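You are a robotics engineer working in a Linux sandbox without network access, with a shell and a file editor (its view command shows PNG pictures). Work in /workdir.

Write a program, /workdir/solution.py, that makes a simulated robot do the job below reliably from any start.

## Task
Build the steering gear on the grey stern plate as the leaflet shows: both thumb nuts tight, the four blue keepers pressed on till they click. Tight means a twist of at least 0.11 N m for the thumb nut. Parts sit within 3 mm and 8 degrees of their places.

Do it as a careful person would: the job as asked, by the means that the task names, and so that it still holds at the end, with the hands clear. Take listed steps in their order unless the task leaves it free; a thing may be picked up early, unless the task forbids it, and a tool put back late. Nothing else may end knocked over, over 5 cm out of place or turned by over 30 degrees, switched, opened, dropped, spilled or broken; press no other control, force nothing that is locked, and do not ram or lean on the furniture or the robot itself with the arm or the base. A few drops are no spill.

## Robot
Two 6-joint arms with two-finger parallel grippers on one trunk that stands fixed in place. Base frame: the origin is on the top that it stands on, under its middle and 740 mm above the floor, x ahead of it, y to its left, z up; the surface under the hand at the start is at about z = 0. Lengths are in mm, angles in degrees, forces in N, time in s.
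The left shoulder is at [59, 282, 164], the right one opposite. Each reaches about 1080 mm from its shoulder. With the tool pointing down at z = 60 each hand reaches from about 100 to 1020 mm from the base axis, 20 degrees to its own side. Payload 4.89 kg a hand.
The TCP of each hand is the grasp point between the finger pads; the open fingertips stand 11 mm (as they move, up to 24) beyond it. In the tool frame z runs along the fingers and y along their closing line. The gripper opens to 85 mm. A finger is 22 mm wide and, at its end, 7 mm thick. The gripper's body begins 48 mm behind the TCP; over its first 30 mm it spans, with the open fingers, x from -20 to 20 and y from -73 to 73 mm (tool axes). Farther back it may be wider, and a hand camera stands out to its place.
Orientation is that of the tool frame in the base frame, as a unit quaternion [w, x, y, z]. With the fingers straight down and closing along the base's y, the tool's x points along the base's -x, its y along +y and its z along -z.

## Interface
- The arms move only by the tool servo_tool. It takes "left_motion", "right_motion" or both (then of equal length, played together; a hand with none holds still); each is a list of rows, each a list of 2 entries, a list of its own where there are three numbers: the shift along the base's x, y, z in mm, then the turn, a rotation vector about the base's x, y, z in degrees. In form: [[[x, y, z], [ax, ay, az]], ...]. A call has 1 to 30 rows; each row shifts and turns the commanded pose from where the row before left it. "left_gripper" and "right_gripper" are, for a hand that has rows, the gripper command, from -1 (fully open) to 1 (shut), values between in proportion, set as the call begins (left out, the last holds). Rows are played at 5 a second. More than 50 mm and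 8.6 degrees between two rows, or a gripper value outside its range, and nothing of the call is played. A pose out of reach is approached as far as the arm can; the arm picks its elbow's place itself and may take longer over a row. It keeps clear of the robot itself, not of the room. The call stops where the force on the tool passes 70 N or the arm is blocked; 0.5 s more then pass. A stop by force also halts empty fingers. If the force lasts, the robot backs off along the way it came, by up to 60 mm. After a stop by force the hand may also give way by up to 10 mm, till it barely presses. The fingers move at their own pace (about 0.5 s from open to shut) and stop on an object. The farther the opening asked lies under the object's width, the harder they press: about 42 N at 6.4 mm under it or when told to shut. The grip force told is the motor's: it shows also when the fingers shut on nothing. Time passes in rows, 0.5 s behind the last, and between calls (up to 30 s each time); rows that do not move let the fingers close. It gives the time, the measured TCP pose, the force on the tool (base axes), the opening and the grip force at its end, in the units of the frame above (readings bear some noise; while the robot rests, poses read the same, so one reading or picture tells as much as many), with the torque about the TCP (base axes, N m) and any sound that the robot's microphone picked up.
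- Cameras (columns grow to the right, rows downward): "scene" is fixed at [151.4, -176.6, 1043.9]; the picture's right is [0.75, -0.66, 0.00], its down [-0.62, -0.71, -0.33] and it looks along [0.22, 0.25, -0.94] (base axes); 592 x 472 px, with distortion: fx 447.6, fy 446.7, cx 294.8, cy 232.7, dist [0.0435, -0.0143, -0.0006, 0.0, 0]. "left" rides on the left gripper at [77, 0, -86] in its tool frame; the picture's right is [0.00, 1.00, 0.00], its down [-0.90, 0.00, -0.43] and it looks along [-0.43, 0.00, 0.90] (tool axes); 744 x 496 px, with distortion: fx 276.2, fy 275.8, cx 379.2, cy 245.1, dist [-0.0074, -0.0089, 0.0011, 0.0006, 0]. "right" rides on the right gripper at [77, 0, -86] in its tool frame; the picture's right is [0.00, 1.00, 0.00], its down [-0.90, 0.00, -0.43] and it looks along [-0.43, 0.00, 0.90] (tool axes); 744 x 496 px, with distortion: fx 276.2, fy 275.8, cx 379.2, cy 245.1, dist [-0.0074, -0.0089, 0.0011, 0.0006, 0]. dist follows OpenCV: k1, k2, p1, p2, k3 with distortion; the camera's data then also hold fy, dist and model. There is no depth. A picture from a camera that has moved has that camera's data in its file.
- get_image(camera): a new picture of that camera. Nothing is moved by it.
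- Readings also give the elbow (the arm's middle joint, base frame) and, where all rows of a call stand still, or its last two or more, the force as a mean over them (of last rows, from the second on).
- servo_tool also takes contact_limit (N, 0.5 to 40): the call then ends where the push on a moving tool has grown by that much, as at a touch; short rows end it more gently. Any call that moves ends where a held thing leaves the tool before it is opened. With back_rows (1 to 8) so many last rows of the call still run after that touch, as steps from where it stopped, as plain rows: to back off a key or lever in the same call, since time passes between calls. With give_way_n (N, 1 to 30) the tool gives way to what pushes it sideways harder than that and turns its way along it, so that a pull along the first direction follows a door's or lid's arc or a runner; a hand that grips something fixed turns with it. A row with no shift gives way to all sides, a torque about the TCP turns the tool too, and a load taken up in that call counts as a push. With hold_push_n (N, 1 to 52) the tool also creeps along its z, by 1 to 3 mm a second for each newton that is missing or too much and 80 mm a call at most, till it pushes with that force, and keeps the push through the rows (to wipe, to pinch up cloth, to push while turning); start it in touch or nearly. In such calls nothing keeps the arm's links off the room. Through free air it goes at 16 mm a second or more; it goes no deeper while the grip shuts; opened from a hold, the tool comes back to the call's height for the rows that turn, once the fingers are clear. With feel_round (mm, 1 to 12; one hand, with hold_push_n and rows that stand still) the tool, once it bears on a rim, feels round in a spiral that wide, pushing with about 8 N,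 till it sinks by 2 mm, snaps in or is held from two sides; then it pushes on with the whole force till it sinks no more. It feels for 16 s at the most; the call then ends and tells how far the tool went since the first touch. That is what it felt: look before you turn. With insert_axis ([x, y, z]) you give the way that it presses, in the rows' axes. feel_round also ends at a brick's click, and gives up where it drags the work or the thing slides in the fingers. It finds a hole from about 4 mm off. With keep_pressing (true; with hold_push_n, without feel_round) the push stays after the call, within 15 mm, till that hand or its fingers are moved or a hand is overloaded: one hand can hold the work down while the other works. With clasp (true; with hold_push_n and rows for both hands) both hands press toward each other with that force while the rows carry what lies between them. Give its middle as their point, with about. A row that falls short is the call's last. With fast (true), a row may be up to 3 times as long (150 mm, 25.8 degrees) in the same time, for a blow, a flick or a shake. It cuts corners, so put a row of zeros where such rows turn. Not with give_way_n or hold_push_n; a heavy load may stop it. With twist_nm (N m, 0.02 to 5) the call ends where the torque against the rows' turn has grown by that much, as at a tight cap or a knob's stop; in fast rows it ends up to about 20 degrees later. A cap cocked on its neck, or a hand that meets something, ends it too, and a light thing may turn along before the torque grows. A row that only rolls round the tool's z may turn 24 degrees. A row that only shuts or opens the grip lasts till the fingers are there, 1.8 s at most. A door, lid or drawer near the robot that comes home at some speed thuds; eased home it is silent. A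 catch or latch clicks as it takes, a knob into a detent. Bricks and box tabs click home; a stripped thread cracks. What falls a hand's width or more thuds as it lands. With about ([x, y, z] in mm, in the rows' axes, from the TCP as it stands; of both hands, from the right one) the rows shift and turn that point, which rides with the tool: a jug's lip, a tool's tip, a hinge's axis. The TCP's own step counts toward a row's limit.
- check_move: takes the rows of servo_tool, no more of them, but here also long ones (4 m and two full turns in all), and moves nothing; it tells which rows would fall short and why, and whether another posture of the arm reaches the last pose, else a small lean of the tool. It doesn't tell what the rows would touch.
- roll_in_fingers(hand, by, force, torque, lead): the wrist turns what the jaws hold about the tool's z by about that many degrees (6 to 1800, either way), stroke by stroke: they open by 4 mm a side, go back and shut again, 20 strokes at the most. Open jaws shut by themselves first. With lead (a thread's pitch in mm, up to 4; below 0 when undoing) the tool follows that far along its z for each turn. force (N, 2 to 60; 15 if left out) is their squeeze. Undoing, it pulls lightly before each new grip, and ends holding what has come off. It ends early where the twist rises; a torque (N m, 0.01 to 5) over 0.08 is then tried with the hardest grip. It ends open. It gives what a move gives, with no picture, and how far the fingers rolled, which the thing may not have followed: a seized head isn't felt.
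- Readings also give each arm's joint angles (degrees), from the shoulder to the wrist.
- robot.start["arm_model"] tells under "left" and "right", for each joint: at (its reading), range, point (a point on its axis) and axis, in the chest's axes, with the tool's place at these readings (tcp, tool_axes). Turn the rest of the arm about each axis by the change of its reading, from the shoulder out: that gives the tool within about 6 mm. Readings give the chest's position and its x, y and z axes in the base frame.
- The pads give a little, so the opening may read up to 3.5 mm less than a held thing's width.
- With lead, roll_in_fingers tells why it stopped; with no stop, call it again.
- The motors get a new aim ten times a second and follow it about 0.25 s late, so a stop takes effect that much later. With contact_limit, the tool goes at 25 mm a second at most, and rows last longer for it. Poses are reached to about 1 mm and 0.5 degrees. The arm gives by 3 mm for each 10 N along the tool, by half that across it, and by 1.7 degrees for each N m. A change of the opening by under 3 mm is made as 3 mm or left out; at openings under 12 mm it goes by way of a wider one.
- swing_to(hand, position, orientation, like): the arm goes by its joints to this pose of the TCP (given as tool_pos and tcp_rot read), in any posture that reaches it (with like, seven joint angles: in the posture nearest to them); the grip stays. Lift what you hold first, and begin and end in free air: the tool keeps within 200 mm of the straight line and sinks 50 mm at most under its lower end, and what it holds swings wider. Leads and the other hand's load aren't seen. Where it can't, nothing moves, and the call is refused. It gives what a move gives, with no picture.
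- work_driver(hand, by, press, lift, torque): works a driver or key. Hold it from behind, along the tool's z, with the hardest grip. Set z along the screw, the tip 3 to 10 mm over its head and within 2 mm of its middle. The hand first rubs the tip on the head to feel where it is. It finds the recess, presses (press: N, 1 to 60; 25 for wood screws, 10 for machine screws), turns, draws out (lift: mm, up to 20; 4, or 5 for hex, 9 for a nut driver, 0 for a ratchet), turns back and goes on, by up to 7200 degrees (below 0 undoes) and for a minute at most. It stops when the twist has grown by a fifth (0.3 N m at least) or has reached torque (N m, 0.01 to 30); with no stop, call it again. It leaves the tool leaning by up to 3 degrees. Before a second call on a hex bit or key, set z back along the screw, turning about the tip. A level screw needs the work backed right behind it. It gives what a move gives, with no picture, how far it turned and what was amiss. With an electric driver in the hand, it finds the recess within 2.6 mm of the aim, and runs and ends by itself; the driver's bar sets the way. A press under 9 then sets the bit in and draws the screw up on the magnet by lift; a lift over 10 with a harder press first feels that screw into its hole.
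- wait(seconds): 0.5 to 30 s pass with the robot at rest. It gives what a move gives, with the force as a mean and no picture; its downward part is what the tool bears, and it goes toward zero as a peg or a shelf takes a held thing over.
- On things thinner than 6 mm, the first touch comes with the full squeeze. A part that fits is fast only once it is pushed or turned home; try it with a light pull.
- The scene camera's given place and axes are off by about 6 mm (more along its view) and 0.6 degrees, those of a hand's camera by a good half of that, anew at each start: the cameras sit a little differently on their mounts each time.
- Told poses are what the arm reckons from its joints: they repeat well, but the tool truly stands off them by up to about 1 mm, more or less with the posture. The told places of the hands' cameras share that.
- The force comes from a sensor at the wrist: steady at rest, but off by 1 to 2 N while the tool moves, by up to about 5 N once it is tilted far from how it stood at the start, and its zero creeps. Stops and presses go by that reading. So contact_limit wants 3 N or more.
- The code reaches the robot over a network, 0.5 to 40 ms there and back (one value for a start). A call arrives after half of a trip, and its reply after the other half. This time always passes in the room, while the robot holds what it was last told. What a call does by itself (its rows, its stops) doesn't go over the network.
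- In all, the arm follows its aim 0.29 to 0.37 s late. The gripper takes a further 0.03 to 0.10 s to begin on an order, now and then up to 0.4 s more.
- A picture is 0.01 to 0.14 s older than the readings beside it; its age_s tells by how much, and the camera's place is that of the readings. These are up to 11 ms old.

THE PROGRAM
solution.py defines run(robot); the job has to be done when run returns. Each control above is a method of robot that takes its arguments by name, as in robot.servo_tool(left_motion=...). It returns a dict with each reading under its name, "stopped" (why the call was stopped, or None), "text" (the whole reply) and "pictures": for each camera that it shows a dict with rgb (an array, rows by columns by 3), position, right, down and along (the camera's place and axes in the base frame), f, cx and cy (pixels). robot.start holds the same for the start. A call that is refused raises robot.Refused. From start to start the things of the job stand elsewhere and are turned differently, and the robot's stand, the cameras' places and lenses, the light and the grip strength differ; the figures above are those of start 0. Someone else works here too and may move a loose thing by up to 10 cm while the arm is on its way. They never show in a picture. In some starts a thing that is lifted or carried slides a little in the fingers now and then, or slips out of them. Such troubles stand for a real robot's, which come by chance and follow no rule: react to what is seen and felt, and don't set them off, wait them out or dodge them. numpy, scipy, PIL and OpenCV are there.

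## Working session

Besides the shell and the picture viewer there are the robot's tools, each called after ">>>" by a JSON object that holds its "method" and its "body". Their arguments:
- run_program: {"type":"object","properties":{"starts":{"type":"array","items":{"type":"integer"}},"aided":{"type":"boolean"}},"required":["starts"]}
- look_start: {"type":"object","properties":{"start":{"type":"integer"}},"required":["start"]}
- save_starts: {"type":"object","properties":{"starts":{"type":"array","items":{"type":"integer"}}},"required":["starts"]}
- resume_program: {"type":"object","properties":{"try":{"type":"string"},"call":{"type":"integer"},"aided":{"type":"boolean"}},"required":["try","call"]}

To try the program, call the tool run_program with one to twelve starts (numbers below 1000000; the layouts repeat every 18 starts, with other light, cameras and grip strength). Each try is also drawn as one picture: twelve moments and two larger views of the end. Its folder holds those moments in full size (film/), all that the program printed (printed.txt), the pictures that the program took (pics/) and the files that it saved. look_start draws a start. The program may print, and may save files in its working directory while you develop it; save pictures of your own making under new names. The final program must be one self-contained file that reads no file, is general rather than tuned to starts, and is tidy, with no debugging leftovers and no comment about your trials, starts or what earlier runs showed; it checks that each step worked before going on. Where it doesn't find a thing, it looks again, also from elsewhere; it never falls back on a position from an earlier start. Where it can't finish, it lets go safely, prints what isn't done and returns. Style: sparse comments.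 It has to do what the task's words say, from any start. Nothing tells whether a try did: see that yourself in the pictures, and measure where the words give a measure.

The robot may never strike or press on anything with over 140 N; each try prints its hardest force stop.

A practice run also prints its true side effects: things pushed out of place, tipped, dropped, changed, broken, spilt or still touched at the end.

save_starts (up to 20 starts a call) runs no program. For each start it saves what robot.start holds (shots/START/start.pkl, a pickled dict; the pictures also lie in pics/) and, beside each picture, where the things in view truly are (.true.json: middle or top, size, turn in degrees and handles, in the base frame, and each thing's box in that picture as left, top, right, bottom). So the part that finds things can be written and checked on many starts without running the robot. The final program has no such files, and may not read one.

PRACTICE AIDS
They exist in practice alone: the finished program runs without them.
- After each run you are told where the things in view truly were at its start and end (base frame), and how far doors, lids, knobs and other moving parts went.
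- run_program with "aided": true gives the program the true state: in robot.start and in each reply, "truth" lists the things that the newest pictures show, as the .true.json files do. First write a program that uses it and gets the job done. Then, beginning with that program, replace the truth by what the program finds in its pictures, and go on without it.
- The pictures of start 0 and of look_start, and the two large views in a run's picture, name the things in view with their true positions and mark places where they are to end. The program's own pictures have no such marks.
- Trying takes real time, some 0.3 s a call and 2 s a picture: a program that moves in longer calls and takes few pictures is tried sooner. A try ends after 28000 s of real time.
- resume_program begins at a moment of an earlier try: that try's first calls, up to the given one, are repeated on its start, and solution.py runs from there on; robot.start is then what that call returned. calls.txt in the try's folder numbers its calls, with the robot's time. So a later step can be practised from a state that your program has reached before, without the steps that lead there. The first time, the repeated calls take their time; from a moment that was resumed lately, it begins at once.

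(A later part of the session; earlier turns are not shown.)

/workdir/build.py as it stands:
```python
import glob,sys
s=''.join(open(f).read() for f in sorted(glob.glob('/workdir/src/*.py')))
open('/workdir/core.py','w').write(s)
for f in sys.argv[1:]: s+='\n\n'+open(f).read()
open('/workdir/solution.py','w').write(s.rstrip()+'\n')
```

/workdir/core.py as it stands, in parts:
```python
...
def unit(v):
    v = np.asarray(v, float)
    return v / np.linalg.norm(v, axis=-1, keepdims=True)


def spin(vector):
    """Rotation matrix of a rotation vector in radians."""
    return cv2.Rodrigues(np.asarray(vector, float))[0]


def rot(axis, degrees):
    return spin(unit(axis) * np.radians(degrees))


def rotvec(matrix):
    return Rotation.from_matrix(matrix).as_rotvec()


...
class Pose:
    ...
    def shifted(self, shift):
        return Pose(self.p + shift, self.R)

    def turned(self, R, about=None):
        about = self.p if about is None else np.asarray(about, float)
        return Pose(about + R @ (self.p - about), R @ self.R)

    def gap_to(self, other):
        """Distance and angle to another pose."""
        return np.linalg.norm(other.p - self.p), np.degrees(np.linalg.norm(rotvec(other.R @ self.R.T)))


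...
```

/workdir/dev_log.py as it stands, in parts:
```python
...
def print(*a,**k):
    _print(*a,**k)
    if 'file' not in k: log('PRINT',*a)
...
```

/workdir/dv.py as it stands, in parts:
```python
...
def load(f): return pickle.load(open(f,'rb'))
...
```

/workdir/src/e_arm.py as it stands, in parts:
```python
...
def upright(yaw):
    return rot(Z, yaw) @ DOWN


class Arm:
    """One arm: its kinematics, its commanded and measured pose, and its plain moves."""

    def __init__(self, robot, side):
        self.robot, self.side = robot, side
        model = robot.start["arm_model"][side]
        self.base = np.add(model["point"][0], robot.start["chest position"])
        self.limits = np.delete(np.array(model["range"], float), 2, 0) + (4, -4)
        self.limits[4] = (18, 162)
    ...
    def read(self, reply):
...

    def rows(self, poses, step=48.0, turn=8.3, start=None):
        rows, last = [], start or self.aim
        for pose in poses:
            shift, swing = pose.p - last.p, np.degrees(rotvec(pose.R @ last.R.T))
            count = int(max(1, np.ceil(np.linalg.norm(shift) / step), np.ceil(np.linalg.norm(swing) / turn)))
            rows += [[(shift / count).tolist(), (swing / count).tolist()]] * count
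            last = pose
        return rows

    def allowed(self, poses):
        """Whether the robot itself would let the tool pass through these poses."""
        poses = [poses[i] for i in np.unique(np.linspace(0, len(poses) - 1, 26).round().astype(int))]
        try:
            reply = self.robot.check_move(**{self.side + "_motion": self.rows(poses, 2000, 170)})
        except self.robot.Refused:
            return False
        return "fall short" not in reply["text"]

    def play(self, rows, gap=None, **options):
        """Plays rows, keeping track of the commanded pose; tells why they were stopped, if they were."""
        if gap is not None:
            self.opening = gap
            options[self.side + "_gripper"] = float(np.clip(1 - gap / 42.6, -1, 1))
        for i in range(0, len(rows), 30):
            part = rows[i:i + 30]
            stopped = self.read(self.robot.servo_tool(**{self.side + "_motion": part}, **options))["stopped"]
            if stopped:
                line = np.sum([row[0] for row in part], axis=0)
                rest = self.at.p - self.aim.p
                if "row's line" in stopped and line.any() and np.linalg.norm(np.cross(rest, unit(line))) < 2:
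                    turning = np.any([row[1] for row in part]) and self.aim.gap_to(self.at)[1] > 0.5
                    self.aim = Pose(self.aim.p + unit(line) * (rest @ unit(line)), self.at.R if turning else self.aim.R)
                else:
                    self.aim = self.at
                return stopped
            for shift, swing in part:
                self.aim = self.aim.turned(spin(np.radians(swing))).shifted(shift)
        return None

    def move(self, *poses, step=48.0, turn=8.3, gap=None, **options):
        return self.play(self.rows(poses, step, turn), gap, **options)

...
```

```bash
cd /workdir; python3 - <<'E'
from dv import *
o=load(sorted(glob.glob('runs/*/exp.pkl'))[-1])
rad=unit([270,-340,0]); tan=np.cross(Z,rad); M=np.array([rad,tan,Z]); h=np.array([330,80,160])
for t,a,b,r,f in o[:46]: print(t,M@(a-h),M@(b-h),f)
E
grep -m3 -n "" runs/013_start0/calls.txt; ls runs/013_start0
```

```text
start [0. 0. 0.] [ 0.52 -0.15 -0.4 ] [0.1 0.  0.2]
small [-0.41  0.35  0.  ] [ 0.29  0.53 -0.1 ] [ 0.5 -0.2  0.3]
small [-0.69  0.    0.  ] [ 0.23  0.45 -0.1 ] [ 0.4 -0.2  0.3]
small [-0.07 -0.23  0.  ] [ 0.56 -0.58 -0.3 ] [ 0.3 -0.1  0.4]
small [0.33 0.24 0.  ] [ 0.44  0.55 -0.3 ] [ 0.2 -0.4  0.6]
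small [ 0.48 -0.31  0.  ] [ 1.52 -0.18 -0.3 ] [ 0.3 -0.1  0.3]
small [0.15 0.27 0.  ] [ 0.44  0.55 -0.1 ] [ 0.  -0.2  0.4]
small [-0.4   0.06  0.  ] [ 0.51  0.49 -0.2 ] [0.2 0.1 0.2]
small [-0.1  -0.22  0.  ] [ 0.51  0.49 -0.2 ] [ 0.3 -0.2  0.3]
small [-0.18 -0.42  0.  ] [ 0.85 -0.54 -0.3 ] [ 0.  -0.1  0.3]
small [ 0.   -0.46  0.  ] [ 0.85 -0.54 -0.3 ] [0.3 0.2 0. ]
small [0.39 0.07 0.  ] [ 0.67  0.36 -0.1 ] [0.  0.2 0. ]
small [-0.46  0.34  0.  ] [ 0.67  0.36 -0.1 ] [-0.3 -0.1  0. ]
small [0.13 0.6  0.  ] [ 0.67  0.36 -0.1 ] [-0.2 -0.1  0.1]
small [ 0.24 -0.13  0.  ] [ 0.67  0.36 -0.1 ] [ 0.  -0.3  0.3]
small [-0.69  0.03  0.  ] [-0.23  0.19 -0.1 ] [0.  0.2 0.1]
small [ 0.37 -0.27  0.  ] [ 0.78 -0.62 -0.3 ] [0.1 0.2 0.4]
small [-0.17  0.32  0.  ] [ 0.67  0.36 -0.4 ] [-0.2  0.1  0.7]
small [-0.31  0.42  0.  ] [ 0.67  0.36 -0.4 ] [-0.4  0.2  0.2]
small [-0.37 -0.41  0.  ] [ 0.78 -0.62 -0.3 ] [-0.1  0.1  0.4]
small [ 0.38 -0.36  0.  ] [ 0.78 -0.62 -0.3 ] [-0.3  0.1  0.6]
small [-0.23  0.4   0.  ] [ 0.59  0.42 -0.4 ] [-0.6  0.   0.4]
small [ 0.29 -0.09  0.  ] [ 0.67  0.36 -0.4 ] [-0.4  0.2  1. ]
small [0.24 0.33 0.  ] [ 0.67  0.36 -0.4 ] [-0.4  0.2  0.4]
small [-0.23  0.2   0.  ] [ 0.59  0.42 -0.4 ] [-0.1  0.   0.9]
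down0 [-0.56 -0.09  0.  ] [-0.22  0.05 -0.1 ] [0.  0.  0.8]
down0 [-0.13  0.39  0.  ] [ 0.34  0.11 -0.1 ] [0.4 0.1 0.9]
down0 [-0.51 -0.06  0.  ] [0.2  0.09 0.1 ] [0.2 0.1 0.7]
down0 [ 0.16 -0.6   0.  ] [ 1.16 -0.79  0.2 ] [0.1 0.  0.1]
down0 [-0.07  0.6   0.  ] [0.89 0.32 0.5 ] [-0.1 -0.1  0.5]
down0 [0.31 0.33 0.  ] [0.81 0.38 0.1 ] [-0.4  0.3  0.3]
down0 [ 0.29 -0.58  0.  ] [ 0.78 -0.62  0.1 ] [0.  0.2 0.6]
down0 [-0.1  0.3  0. ] [0.33 0.25 0.1 ] [0.  0.1 0.5]
down0 [0.46 0.15 0.  ] [1.03 0.33 0.2 ] [-0.3  0.2  1. ]
down0 [-0.34 -0.16  0.  ] [ 0.12  0.16 -0.4 ] [-0.1  0.   0.5]
down1 [-0.21  0.63  0.  ] [ 0.69  0.22 -0.2 ] [ 0.2 -0.2  0.1]
down1 [-0.24 -0.34  0.  ] [ 0.77 -0.48 -0.7 ] [0.2 0.6 0.6]
down1 [0.37 0.31 0.  ] [ 1.39  0.3  -0.5 ] [-0.1  0.6  0.6]
down1 [ 0.51 -0.27  0.  ] [ 1.35 -0.56 -0.2 ] [0.3 0.  0.8]
down1 [-0.26  0.48  0.  ] [ 0.37  0.47 -0.2 ] [-0.4  0.4  0.6]
down1 [-0.12  0.59  0.  ] [0.51 0.49 0.3 ] [-0.2  0.1  0.7]
down1 [ 0.36 -0.04  0.  ] [ 1.53 -0.32 -0.1 ] [-0.2 -0.3  0.8]
down1 [0.47 0.04 0.  ] [ 1.25 -0.35  0.4 ] [-0.4  0.3  0.9]
down1 [ 0.66 -0.02  0.  ] [ 1.61 -0.38  0.2 ] [-0.1  0.4  0.4]
down1 [0.56 0.06 0.  ] [ 1.41 -0.48 -0.1 ] [0.1 0.1 0.6]
down2 [ 0.08 -0.25  0.  ] [ 1.33 -0.42  0.2 ] [-0.1  0.4  0.4]
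1:1 2.3 s servo_tool
2:2 3.2 s servo_tool
3:3 4.0 s servo_tool
calls.txt
exp.pkl
film
film.png
pics
printed.txt
solution.py
```

```bash
cd /workdir; python3 - <<'E'
p='/workdir/src/e_arm.py'; s=open(p).read()
old=s[s.index("    def rows(self"):s.index("    def allowed")]
s=s.replace(old,'''    def rows(self, poses, step=48.0, turn=8.3):
        """Rows through the poses, in tenths of a millimetre and of a degree."""
        rows, last = [], self.aim
        for pose in poses:
            distance, swing = last.gap_to(pose)
            for left in range(int(max(1, np.ceil(distance / step - 0.1), np.ceil(swing / turn - 0.01))), 0, -1):
                row = np.round([(pose.p - last.p) / left, np.degrees(rotvec(pose.R @ last.R.T)) / left], 1)
                last = stepped(last, row)
                rows.append(row.tolist())
        return rows

''')
s=s.replace("def rows(self, poses, step=48.0, turn=8.3)","def rows(self, poses, step=45.0, turn=8.3)").replace("*poses, step=48.0","*poses, step=45.0")
s=s.replace('''            for shift, swing in part:
                self.aim = self.aim.turned(spin(np.radians(swing))).shifted(shift)
''','''            self.aim = functools.reduce(stepped, part, self.aim)
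''')
s=s.replace('''class Arm:''','''def stepped(pose, row):
    return pose.turned(spin(np.radians(row[1]))).shifted(row[0])


class Arm:''')
s=s.replace("self.rows(poses, 2000, 170)","self.rows(poses, 2000, 160)")
open(p,'w').write(s)
E
cat > dev3.py <<'E'
import pickle
def run(robot):
    side='left' if abs(robot.start['left_tool_pos'][0]-599.1)<0.2 else 'right'
    arm=Arm(robot,side); rng=np.random.default_rng(1); out=[]
    home=Pose((330,80,160),upright(60)) if side=='left' else Pose((330,-20,160),rot(X,40)@upright(-80)); 
    arm.move(Pose(np.r_[home.p[:2],330],home.R),home,gap=20)
    rad=unit((home.p-arm.base)*(1,1,0)); tan=np.cross(Z,rad)
    def rec(tag): out.append((tag,arm.aim.p.copy(),arm.at.p.copy(),rotvec(arm.at.R@arm.aim.R.T),np.array([rad,tan,Z])))
    pats={'diag1':[(2,2,2)],'diag4':[(3,3,3),(2.2,2.2,2.2),(1.5,1.5,1.5),(.7,.7,.7)],'tanz':[(0,2,6),(0,1,3)],'tan5':[(0,5,5)],'dither':[(0,2,6),(0,-1.5,4.5),(0,1,3),(0,-0.6,1.5)],
      'slow':[(0,2.4-.3*i,4.8-.6*i) for i in range(8)],'down':[(0,0,6),(0,0,4),(0,0,2)]}
    for tag,pat in pats.items():
        for i in range(12):
            t=home.shifted(np.r_[rng.uniform(-1,1,2),0])
            arm.move(*[t.shifted(a*rad+b*tan+c*Z) for a,b,c in pat],t); rec(tag)
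            if tag in('diag1','tan5'): arm.move(t.shifted(-Z*3),step=0.6,contact_limit=4); rec(tag+'+feel')
    pickle.dump(out,open('exp.pkl','wb'))
E
python3 build.py dev3.py
```

```text
(no output)
```

>>> {"method": "run_program", "body": {"starts": [0,1]}}

```text
start 0: the program ran to its end; ended at 171 s after 109 calls; force stops 0; side effects: none; picture: runs/014_start0/film.png
truly, at the start (base frame, mm): steering servo middle [166.0, -225.0, 32.0], turned -92.0 degrees; rudder bush middle [454.0, -3.0, 14.0], turned 112.0 degrees; rudder bush middle [394.0, -25.0, 14.0], turned 23.0 degrees; red tiller middle [352.0, 324.0, 7.0], turned 81.0 degrees; green tiller middle [476.0, -219.0, 7.0], turned 0.0 degrees; servo horn middle [534.0, -123.0, 10.0], turned 177.0 degrees; tie bar middle [505.0, 70.0, 14.0], turned -90.0 degrees; drag link middle [454.0, 76.0, 14.0], turned -91.0 degrees; thumb nut middle [145.0, 294.0, 11.0], turned -40.0 degrees; thumb nut middle [486.0, -61.0, 11.0], turned 154.0 degrees; link keeper middle [210.0, 134.0, 7.0], turned -88.0 degrees; link keeper middle [465.0, 224.0, 7.0], turned -77.0 degrees; link keeper middle [374.0, -244.0, 7.0], turned 174.0 degrees; link keeper middle [436.0, 175.0, 7.0], turned -3.0 degrees; leaflet middle [667.0, 31.0, 133.0], turned -89.0 degrees; fore deck middle [535.0, 441.0, 9.0], turned -90.0 degrees
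truly, at the end (base frame, mm): steering servo middle [166.0, -225.0, 32.0], turned -92.0 degrees; rudder bush middle [454.0, -3.0, 14.0], turned 112.0 degrees; rudder bush middle [394.0, -25.0, 14.0], turned 23.0 degrees; red tiller middle [352.0, 324.0, 7.0], turned 81.0 degrees; green tiller middle [476.0, -219.0, 7.0], turned 0.0 degrees; servo horn middle [534.0, -123.0, 10.0], turned 177.0 degrees; tie bar middle [505.0, 70.0, 14.0], turned -90.0 degrees; drag link middle [454.0, 76.0, 14.0], turned -91.0 degrees; thumb nut middle [145.0, 294.0, 11.0], turned -40.0 degrees; thumb nut middle [486.0, -61.0, 11.0], turned 154.0 degrees; link keeper middle [210.0, 134.0, 7.0], turned -88.0 degrees; link keeper middle [465.0, 224.0, 7.0], turned -77.0 degrees; link keeper middle [374.0, -244.0, 7.0], turned 174.0 degrees; link keeper middle [436.0, 175.0, 7.0], turned -3.0 degrees; leaflet middle [667.0, 31.0, 133.0], turned -89.0 degrees; aft deck middle [405.0, 445.0, 16.0], turned -90.0 degrees

start 1: the program ran to its end; ended at 179 s after 109 calls; force stops 0; side effects: none; picture: runs/014_start1/film.png
truly, at the start (base frame, mm): steering servo middle [166.0, -190.0, 32.0], turned 36.0 degrees; rudder bush middle [150.0, -52.0, 14.0], turned 163.0 degrees; rudder bush middle [202.0, -123.0, 14.0], turned 2.0 degrees; red tiller middle [220.0, 98.0, 10.0], turned -12.0 degrees; green tiller middle [370.0, -303.0, 7.0], turned -149.0 degrees; servo horn middle [462.0, -69.0, 10.0], turned 27.0 degrees; tie bar middle [506.0, 49.0, 14.0], turned -92.0 degrees; drag link middle [455.0, 70.0, 15.0], turned -90.0 degrees; thumb nut middle [401.0, 197.0, 11.0], turned 0.0 degrees; thumb nut middle [530.0, -102.0, 11.0], turned 98.0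 degrees; link keeper middle [516.0, 229.0, 7.0], turned -139.0 degrees; link keeper middle [170.0, 265.0, 7.0], turned 57.0 degrees; link keeper middle [421.0, -13.0, 7.0], turned 129.0 degrees; link keeper middle [456.0, -8.0, 7.0], turned -80.0 degrees; leaflet middle [667.0, 57.0, 133.0], turned -89.0 degrees; fore deck middle [535.0, 441.0, 9.0], turned -90.0 degrees
truly, at the end (base frame, mm): steering servo middle [166.0, -190.0, 32.0], turned 36.0 degrees; rudder bush middle [150.0, -52.0, 14.0], turned 163.0 degrees; rudder bush middle [202.0, -123.0, 14.0], turned 2.0 degrees; red tiller middle [220.0, 98.0, 10.0], turned -12.0 degrees; green tiller middle [370.0, -303.0, 7.0], turned -149.0 degrees; servo horn middle [462.0, -69.0, 10.0], turned 27.0 degrees; tie bar middle [506.0, 49.0, 14.0], turned -92.0 degrees; drag link middle [455.0, 70.0, 15.0], turned -90.0 degrees; thumb nut middle [401.0, 197.0, 11.0], turned 0.0 degrees; thumb nut middle [530.0, -102.0, 11.0], turned 98.0 degrees; link keeper middle [516.0, 229.0, 7.0], turned -139.0 degrees; link keeper middle [170.0, 265.0, 7.0], turned 57.0 degrees; link keeper middle [421.0, -13.0, 7.0], turned 129.0 degrees; link keeper middle [456.0, -8.0, 7.0], turned -80.0 degrees; leaflet middle [667.0, 57.0, 133.0], turned -89.0 degrees; fore deck middle [535.0, 441.0, 9.0], turned -90.0 degrees
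```

```bash
cd /workdir; python3 - <<'E'
from dv import *
for f in sorted(glob.glob('runs/*/exp.pkl'))[-2:]:
  o=load(f); print(f)
  for tag in dict.fromkeys(t for t,*_ in o):
    e=np.array([M@(b-a) for t,a,b,r,M in o if t==tag]); r=np.degrees([r for t,a,b,r,f in o if t==tag]); print(f'{tag:11}',e.mean(0),e.std(0),r.mean(0),r.std(0))
E
```

```text
runs/014_start0/exp.pkl
diag1       [ 0.18  0.12 -0.02] [0.23 0.2  0.29] [0. 0. 0.] [0. 0. 0.]
diag1+feel  [ 0.16  0.02 -0.06] [0.28 0.16 0.18] [0. 0. 0.] [0. 0. 0.]
diag4       [ 0.33 -0.02  0.12] [0.27 0.22 0.16] [0. 0. 0.] [0. 0. 0.]
tanz        [0.16 0.18 0.14] [0.28 0.16 0.31] [0. 0. 0.] [0. 0. 0.]
tan5        [0.19 0.21 0.11] [0.25 0.17 0.24] [0. 0. 0.] [0. 0. 0.]
tan5+feel   [ 0.18  0.15 -0.07] [0.24 0.2  0.26] [0. 0. 0.] [0. 0. 0.]
dither      [0.19 0.18 0.04] [0.16 0.16 0.31] [0. 0. 0.] [0. 0. 0.]
slow        [0.29 0.08 0.05] [0.22 0.3  0.22] [0. 0. 0.] [0. 0. 0.]
down        [ 0.21 -0.06 -0.08] [0.23 0.29 0.28] [0. 0. 0.] [0. 0. 0.]
runs/014_start1/exp.pkl
diag1       [-0.18  0.05  0.17] [0.27 0.24 0.26] [-0.08  0.24  0.08] [0.04 0.02 0.03]
diag1+feel  [-0.08 -0.06  0.17] [0.33 0.22 0.16] [-0.07  0.22  0.07] [0.04 0.03 0.04]
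diag4       [ 0.06 -0.02  0.2 ] [0.24 0.22 0.28] [-0.09  0.24  0.09] [0.02 0.02 0.01]
tanz        [-0.03 -0.06  0.14] [0.25 0.28 0.29] [-0.05  0.22  0.08] [0.04 0.05 0.02]
tan5        [-0.05  0.03  0.07] [0.31 0.31 0.2 ] [-0.02  0.18  0.07] [0.02 0.02 0.01]
tan5+feel   [ 0.   -0.15  0.27] [0.3  0.3  0.16] [-0.03  0.19  0.07] [0.03 0.03 0.01]
dither      [-0.1  -0.08 -0.09] [0.13 0.11 0.25] [-0.02  0.18  0.07] [0. 0. 0.]
slow        [-0.08  0.12  0.08] [0.27 0.27 0.21] [-0.02  0.19  0.07] [0.   0.04 0.02]
down        [-0.15  0.04  0.19] [0.19 0.26 0.16] [-0.02  0.18  0.07] [0. 0. 0.]
```

```bash
cd /workdir && ls && wc -l src/*.py
```

```text
build.py
cal0.pkl
col.pkl
core.py
dev1.py
dev2.py
dev3.py
dev_fit.py
dev_log.py
dev_rec.py
dv.py
lg.py
lib0.py
m1.py
m2.py
m3.py
m4.py
mont.py
o1.txt
o2.txt
pics
plate_fit.pkl
runs
shots
sm.py
solution.py
src
start0
t1.py
t2.py
t3.py
t4.py
t5.py
t6.py
t7.py
t8.py
t9.py
v
vz.py
   87 src/a_geom.py
  146 src/b_shape.py
   98 src/c_parts.py
  227 src/d_vision.py
  186 src/e_arm.py
  177 src/f_cell.py
  262 src/g_find.py
  127 src/h_survey.py
  204 src/i_grasp.py
  140 src/j_hands.py
  164 src/k_build.py
 1818 total
```

```bash
cd /workdir && cat src/a_geom.py src/b_shape.py src/c_parts.py
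```

```text
"""Builds the model boat's steering gear on the stern plate (lengths in mm, angles in degrees)."""
import functools
import itertools

import cv2
import numpy as np
from scipy import linalg, ndimage
from scipy.spatial.distance import cdist
from scipy.spatial.transform import Rotation

X, Y, Z = np.eye(3)
DOWN = np.diag([-1.0, 1.0, -1.0])
SIDES = ("left", "right")


class Trouble(Exception):
    """A step didn't work."""


# ---------------------------------------------------------------- geometry

def unit(v):
    v = np.asarray(v, float)
    return v / np.linalg.norm(v, axis=-1, keepdims=True)


def spin(vector):
    """Rotation matrix of a rotation vector in radians."""
    return cv2.Rodrigues(np.asarray(vector, float))[0]


def rot(axis, degrees):
    return spin(unit(axis) * np.radians(degrees))


def rotvec(matrix):
    return Rotation.from_matrix(matrix).as_rotvec()


def between(a, b):
    """The least rotation that takes direction a to direction b."""
    axis = np.cross(a, b)
    if np.linalg.norm(axis) < 1e-9:
        return np.eye(3) if np.dot(a, b) > 0 else rot(np.cross(a, X if abs(a[0]) < 0.9 else Y), 180)
    return rot(axis, angle(a, b))


def angle(a, b):
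    return np.degrees(np.arccos(np.clip(unit(a) @ unit(b), -1, 1)))


def heading(v):
    return np.degrees(np.arctan2(v[1], v[0]))


def wrap(degrees, period=360.0):
    return (degrees + period / 2) % period - period / 2


class Pose:
    def __init__(self, p=(0, 0, 0), R=None):
        self.p = np.array(p, float)
        self.R = np.eye(3) if R is None else np.array(R, float)

    def __matmul__(self, other):
        return Pose(self.p + self.R @ other.p, self.R @ other.R)

    def __call__(self, points):
        return np.asarray(points, float) @ self.R.T + self.p

    def local(self, points):
        return (np.asarray(points, float) - self.p) @ self.R

    def inv(self):
        return Pose(-self.p @ self.R, self.R.T)

    def shifted(self, shift):
        return Pose(self.p + shift, self.R)

    def turned(self, R, about=None):
        about = self.p if about is None else np.asarray(about, float)
        return Pose(about + R @ (self.p - about), R @ self.R)

    def gap_to(self, other):
        """Distance and angle to another pose."""
        return np.linalg.norm(other.p - self.p), np.degrees(np.linalg.norm(rotvec(other.R @ self.R.T)))


# ---------------------------------------------------------------- shapes

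def spaced(length, step):
    count = max(2, int(length / step + 0.37))
    return (np.arange(count) + 0.5) / count


class Shape:
    """Boxes (x0, x1, y0, y1, z0, z1, colour) and upright cylinders (x, y, radius, z0, z1, colour).

    Rings (x, y, radius, z, side) and lines (start, end, side) are further edges, such as the rims of
    holes, seen from above (side 1) or from below (-1).
    """

    def __init__(self, boxes=(), cylinders=(), rings=(), lines=(), step=1.5):
        self.boxes = np.array([b[:6] for b in boxes], float).reshape(-1, 6)
        self.cylinders = np.array([c[:5] for c in cylinders], float).reshape(-1, 5)
        self.colours = [s[6:] for s in boxes] + [s[5:] for s in cylinders]
        self.step = step
        lines = list(lines)
        for box in self.boxes:
            for ends in itertools.combinations(itertools.product(*box.reshape(3, 2)), 2):
                if np.count_nonzero(np.subtract(*ends)) == 1:
                    lines.append((*ends, 0))
        rings = list(rings) + [(x, y, r, z, 0) for x, y, r, *ends in self.cylinders for z in ends]
        points, tangents, sides = [], [], []
        for a, b, side in lines:
            d = np.subtract(b, a)
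            t = spaced(np.linalg.norm(d), step)
            points.append(a + t[:, None] * d)
            tangents.append(np.tile(unit(d), (len(t), 1)))
            sides.append(np.full(len(t), side))
        for x, y, r, z, side in rings:
            t = 2 * np.pi * spaced(max(2 * np.pi * r, 12 * min(step, 4)), step)
            points.append(np.c_[x + r * np.cos(t), y + r * np.sin(t), np.full(len(t), z)])
            tangents.append(np.c_[-np.sin(t), np.cos(t), 0 * t])
            sides.append(np.full(len(t), side))
        points, tangents, sides = np.vstack(points), np.vstack(tangents), np.concatenate(sides)
        keep = (sides != 0) | self.creased(points, tangents)
        self.points, self.tangents, self.sides = points[keep], tangents[keep], sides[keep]
        self.low, self.high = self.points.min(0), self.points.max(0)
        self.middle = (self.low + self.high) / 2
        self.radius = np.linalg.norm(self.points - self.middle, axis=1).max()

    def balls(self):
        """A few balls (x, y, z, radius) that cover the shape."""
        cells = np.floor((self.points - self.low) / 17).astype(int)
        groups = [self.points[(cells == cell).all(1)] for cell in np.unique(cells, axis=0)]
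        return np.array([(*(g.min(0) + g.max(0)) / 2, np.linalg.norm(np.ptp(g, axis=0)) / 2 + 2) for g in groups])

    def creased(self, points, tangents):
        """Which points lie on a true edge rather than on a flat face or inside."""
        first = np.where(np.abs(tangents[:, 2:]) > 0.5, X, Z)
        second = np.cross(tangents, first)
        inside = sum(self.distance(points + 0.2 * (np.cos(a) * first + np.sin(a) * second)) < 0
                     for a in np.radians(np.arange(22.5, 360, 45)))
        return (inside != 4) & (inside < 8)

    def edges(self, eye):
        """Edge points and tangents, with the cylinders' outlines as seen from eye, and which face it."""
        points, tangents = [self.points], [self.tangents]
        for x, y, r, z0, z1 in self.cylinders:
            d = eye[:2] - (x, y)
            spread = np.arccos(min(1.0, r / max(np.hypot(*d), 1e-6)))
            z = z0 + (z1 - z0) * spaced(z1 - z0, self.step)
            for a in np.arctan2(d[1], d[0]) + np.array([-spread, spread]):
                points.append(np.c_[np.full(len(z), x + r * np.cos(a)), np.full(len(z), y + r * np.sin(a)), z])
                tangents.append(np.tile(Z, (len(z), 1)))
        points = np.vstack(points)
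        facing = np.ones(len(points), bool)
        facing[:len(self.sides)] = self.sides * (eye[2] - self.points[:, 2]) >= 0
        return points, np.vstack(tangents), facing

    def spans(self, eye, rays, grow=0.0):
        """For each ray from eye and each solid: where along it the ray enters and leaves."""
        rays = np.where(np.abs(rays) < 1e-9, 1e-9, rays)
        near, far = [], []
        if len(self.boxes):
            a = (self.boxes[:, 0::2] - grow - eye) / rays[:, None]
            b = (self.boxes[:, 1::2] + grow - eye) / rays[:, None]
            near.append(np.minimum(a, b).max(2))
            far.append(np.maximum(a, b).min(2))
        if len(self.cylinders):
            c = self.cylinders
            offset = eye[:2] - c[:, :2]
            square = (rays[:, :2] ** 2).sum(1)[:, None]
            mid = -(rays[:, :2] @ offset.T) / square
            rest = mid ** 2 - ((offset ** 2).sum(1) - (c[:, 2] + grow) ** 2) / square
            half = np.where(rest > 0, np.sqrt(np.abs(rest)), -1.0)
            a, b = (c[:, 3] - grow - eye[2]) / rays[:, 2:], (c[:, 4] + grow - eye[2]) / rays[:, 2:]
            near.append(np.maximum(mid - half, np.minimum(a, b)))
            far.append(np.minimum(mid + half, np.maximum(a, b)))
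        return np.hstack(near), np.hstack(far)

    def hides(self, eye, points, grow=-0.05, slack=0.0):
        rays = points - eye
        near, far = self.spans(eye, rays, grow)
        end = 1 - slack / np.linalg.norm(rays, axis=1, keepdims=True)
        return ((near < far) & (near < end) & (far > 0)).any(1)

    def distance(self, points):
        """Signed distance from points to the shape."""
        best = np.full(len(points), np.inf)
        if len(self.boxes):
            d = np.maximum(self.boxes[:, 0::2] - points[:, None], points[:, None] - self.boxes[:, 1::2])
            best = (np.linalg.norm(np.maximum(d, 0), axis=2) + np.minimum(d.max(2), 0)).min(1)
        if len(self.cylinders):
            c = self.cylinders
            a = np.linalg.norm(points[:, None, :2] - c[:, :2], axis=2) - c[:, 2]
            b = np.maximum(c[:, 3] - points[:, 2:], points[:, 2:] - c[:, 4])
            d = np.hypot(np.maximum(a, 0), np.maximum(b, 0)) + np.minimum(np.maximum(a, b), 0)
            best = np.minimum(best, d.min(1))
        return best


class Body:
    """A shape at a pose, with the views that show it there."""

    def __init__(self, shape, pose, name=""):
        self.shape, self.pose, self.name, self.views = shape, pose, name, []

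    @property
    def middle(self):
        return self.pose(self.shape.middle)

    @property
    def points(self):
        return self.pose(self.shape.points)

    def distance(self, points, limit=np.inf):
        """Signed distances of points; those farther off than limit only get a lower bound."""
        local = self.pose.local(points)
        result = np.maximum(self.shape.low - local, local - self.shape.high).max(1)
        near = result < limit
        if near.any():
            result[near] = self.shape.distance(local[near])
        return result

    def clearance(self, other, limit=15.0):
        apart = np.linalg.norm(self.middle - other.middle) - self.shape.radius - other.shape.radius
        if apart > limit:
            return limit
        return min(limit, self.distance(other.points, limit).min(), other.distance(self.points, limit).min())


# ---------------------------------------------------------------- the kit
# The plate's frame lies on the mat between the rudder tubes, with x towards the rounded end.

TUBES = ((0, 50), (0, -50))
STUDS = ((-100, -1), (-100, 81))
TUBE_TOP, STUD_TOP, ARM_LEVEL, ARM_THICK, PIN_TOP, LINK_THICK = 54.0, 64.0, 64.0, 4.5, 19.0, 4.5


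def square(half, z, side):
    corners = [(-half, -half, z), (half, -half, z), (half, half, z), (-half, half, z)]
    return [(corners[i - 1], corners[i], side) for i in range(4)]


def tiller_shape(colour, length, pins):
    return Shape([(-length, 0, -5.8, 5.8, 0, ARM_THICK, colour)],
                 [(0, 0, 8, 0, 17.8, colour), (0, 0, 2.9, -32.7, 0, "steel")]
                 + [(-x, 0, 2.2, ARM_THICK, 18.6, "steel") for x in pins], step=1.2)


def link_shape(colour, half):
    return Shape([(-half, half, -4.5, 4.5, 0, 4.3, colour)], [(x, 0, 7, 0, 4.3, colour) for x in (-half, half)],
                 [(x, 0, 2.8, z, side) for x in (-half, half) for z, side in ((4.3, 1), (0, -1))], step=1.2)


PLATE = Shape(
    [(-129.8, -20, -99.7, 99.7, 0, 12), (-20, 34.6, -45, 45, 0, 12),
     (-118.5, -115.4, 6.5, 73.5, 12, 27.2), (-84.6, -81.5, 6.5, 73.5, 12, 27.2),
     (-118.5, -81.5, 6.5, 9.6, 12, 27.2), (-118.5, -81.5, 70.4, 73.5, 12, 27.2)],
    [(-20, y, 54.6, 0, 12) for y in (-45, 45)] + [(*at, 10.85, 12, 53.7) for at in TUBES]
    + [(*at, 5.95, 12, 48) for at in STUDS] + [(*at, 2, 48, 63.5) for at in STUDS],
    [(*at, 6.15, 53, 1) for at in TUBES]
    + [(*at, 2.9, 12.8, 1) for at in ((25, 0), (-45, 90), (-45, -90), (-120, -90))], step=2.5)

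STANDS = Shape(
    [(-125, 55, 135, 225, 0, 3.8), (-125, 55, -235, -138, 0, 3.8)],
    [(35, 180, 7, 3.8, 37.7), (35, -165, 7, 3.8, 37.7), (-105, 155, 2.4, 3.8, 12.5), (-105, 205, 1.7, 3.8, 9.5),
     (-105, -160, 1.7, 3.8, 9.5), (-105, -215, 2.4, 3.8, 12.5)], step=3)
RACK = Shape([(66, 150, 26, 34, 0, 11.9), (66, 150, -34, -26, 0, 11.9), (103, 113, -26, 26, 0, 3.8)], step=2)

# The leaflet's frame lies on the middle of its foot edge, with x up its face and z out of it.
LEAFLET_SLOPE, LEAFLET_FOOT = 60.2, 5.0
LEAFLET_FACE = Shape([(0, 298, -210, 210, -2, 0)],
                     lines=[((7, -202, 0), (7, 202, 0), 1)] + [((7, y, 0), (260, y, 0), 1) for y in (-202, 202)], step=8)
LEAFLET = Shape([(-2, 300, -212, 212, -180, 1.5)], step=8)

TRUNK = Shape([(-115, 74, -40, 40, 75, 135)], [(0, 0, 53, 0, 75), (60, 420, 92, 0, 60), (60, -420, 92, 0, 60)], step=6)

SHAPES = {
    "servo": Shape([(-14.6, 14.6, -29.9, 29.9, 0, 46.3, "dark"), (-11, 11, -48, 48, 36, 39.1, "dark"),
                    (-3, 3, -17, -11, 52, 63.5, "brass")], [(0, -14, 10, 46.3, 51.7, "dark")],
                   [(0, y, 3, z, side) for y in (-41, 41) for z, side in ((39.1, 1), (36, -1))]),
    "nut": Shape([], [(0, 0, 5.8, 0, 9.5, "steel"), (0, 0, 11, 9.5, 22, "steel")],
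                 [(0, 0, 2.2, 22, 1), (0, 0, 2.2, 0, -1)], step=1),
    "bush": Shape([], [(0, 0, 5.9, 0.3, 18.4, "brass"), (0, 0, 9.5, 18.4, 27.7, "brass")],
                  [(0, 0, 3.2, 27.2, 1), (0, 0, 3.2, 0.3, -1)], step=1),
    "red tiller": tiller_shape("red", 47, (40,)),
    "green tiller": tiller_shape("green", 77, (40, 70)),
    "horn": Shape([(-8.05, 8.05, -8.05, 8.05, 0, 14, "white"), (8, 37, -6, 6, 0, ARM_THICK, "white")],
                  [(30, 0, 2.35, ARM_THICK, 19, "steel")], lines=square(3.15, 14, 1) + square(3.15, 0, -1), step=1),
    "tie bar": link_shape("yellow", 50),
    "drag link": link_shape("orange", 38),
    "keeper": Shape([], [(0, 0, 6.85, 0.2, 12.7, "blue")], [(0, 0, 2.8, 0.2, -1)], step=1),
}
KIT = {"drag link": 1, "tie bar": 1, "red tiller": 1, "green tiller": 1, "servo": 1, "bush": 2, "keeper": 4, "horn": 1, "nut": 2}
ROUND, LINKS, TILLERS = ("nut", "bush", "keeper"), ("tie bar", "drag link"), ("red tiller", "green tiller")


# ---------------------------------------------------------------- the gripper

CAMERA_CASE = Shape([(38, 100, -14, 14, -126, -100), (66, 96, -14, 14, -100, -84)], step=7)


def tip_reach(gap):
    """How far the fingertips stand beyond the TCP at an opening."""
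    return np.sqrt(57.15 ** 2 - (gap / 2 - 5) ** 2) - 32.9


@functools.lru_cache(maxsize=None)
def gripper_shapes(gap):
    """The fingers, the rest of the hand, and its camera."""
    def both(half_width, inner, outer, z0, z1):
        return [(-half_width, half_width, inner, outer, z0, z1), (-half_width, half_width, -outer, -inner, z0, z1)]

    h, tip = gap / 2, tip_reach(gap)
    fingers = Shape(both(11, h, h + 7.5, tip - 38, tip) + both(8, h + 7.5, h + 13.5, tip - 38, tip - 6), step=2)
    links = both(12, h, h + 25, tip - 44, tip - 37)
    for back in (56, 68, 80, 92, 104):
        outer = np.interp(back, (54, 90), (h + 32, max(68, h + 31)))
        links += both(20, max(0.0, h * (110 - back) / 70 - 8), outer, tip - back, tip - back + 12)
    hand = Shape(links + [(-20, 20, -40, 40, -104, -48), (-55, -34, -19, 19, -121, -82)], [(0, 0, 38, -200, -103)],
                 step=7)
    return fingers, hand, CAMERA_CASE


def gripper_at(pose, gap):
    return [Body(shape, pose, "gripper") for shape in gripper_shapes(round(gap * 2) / 2)]
```

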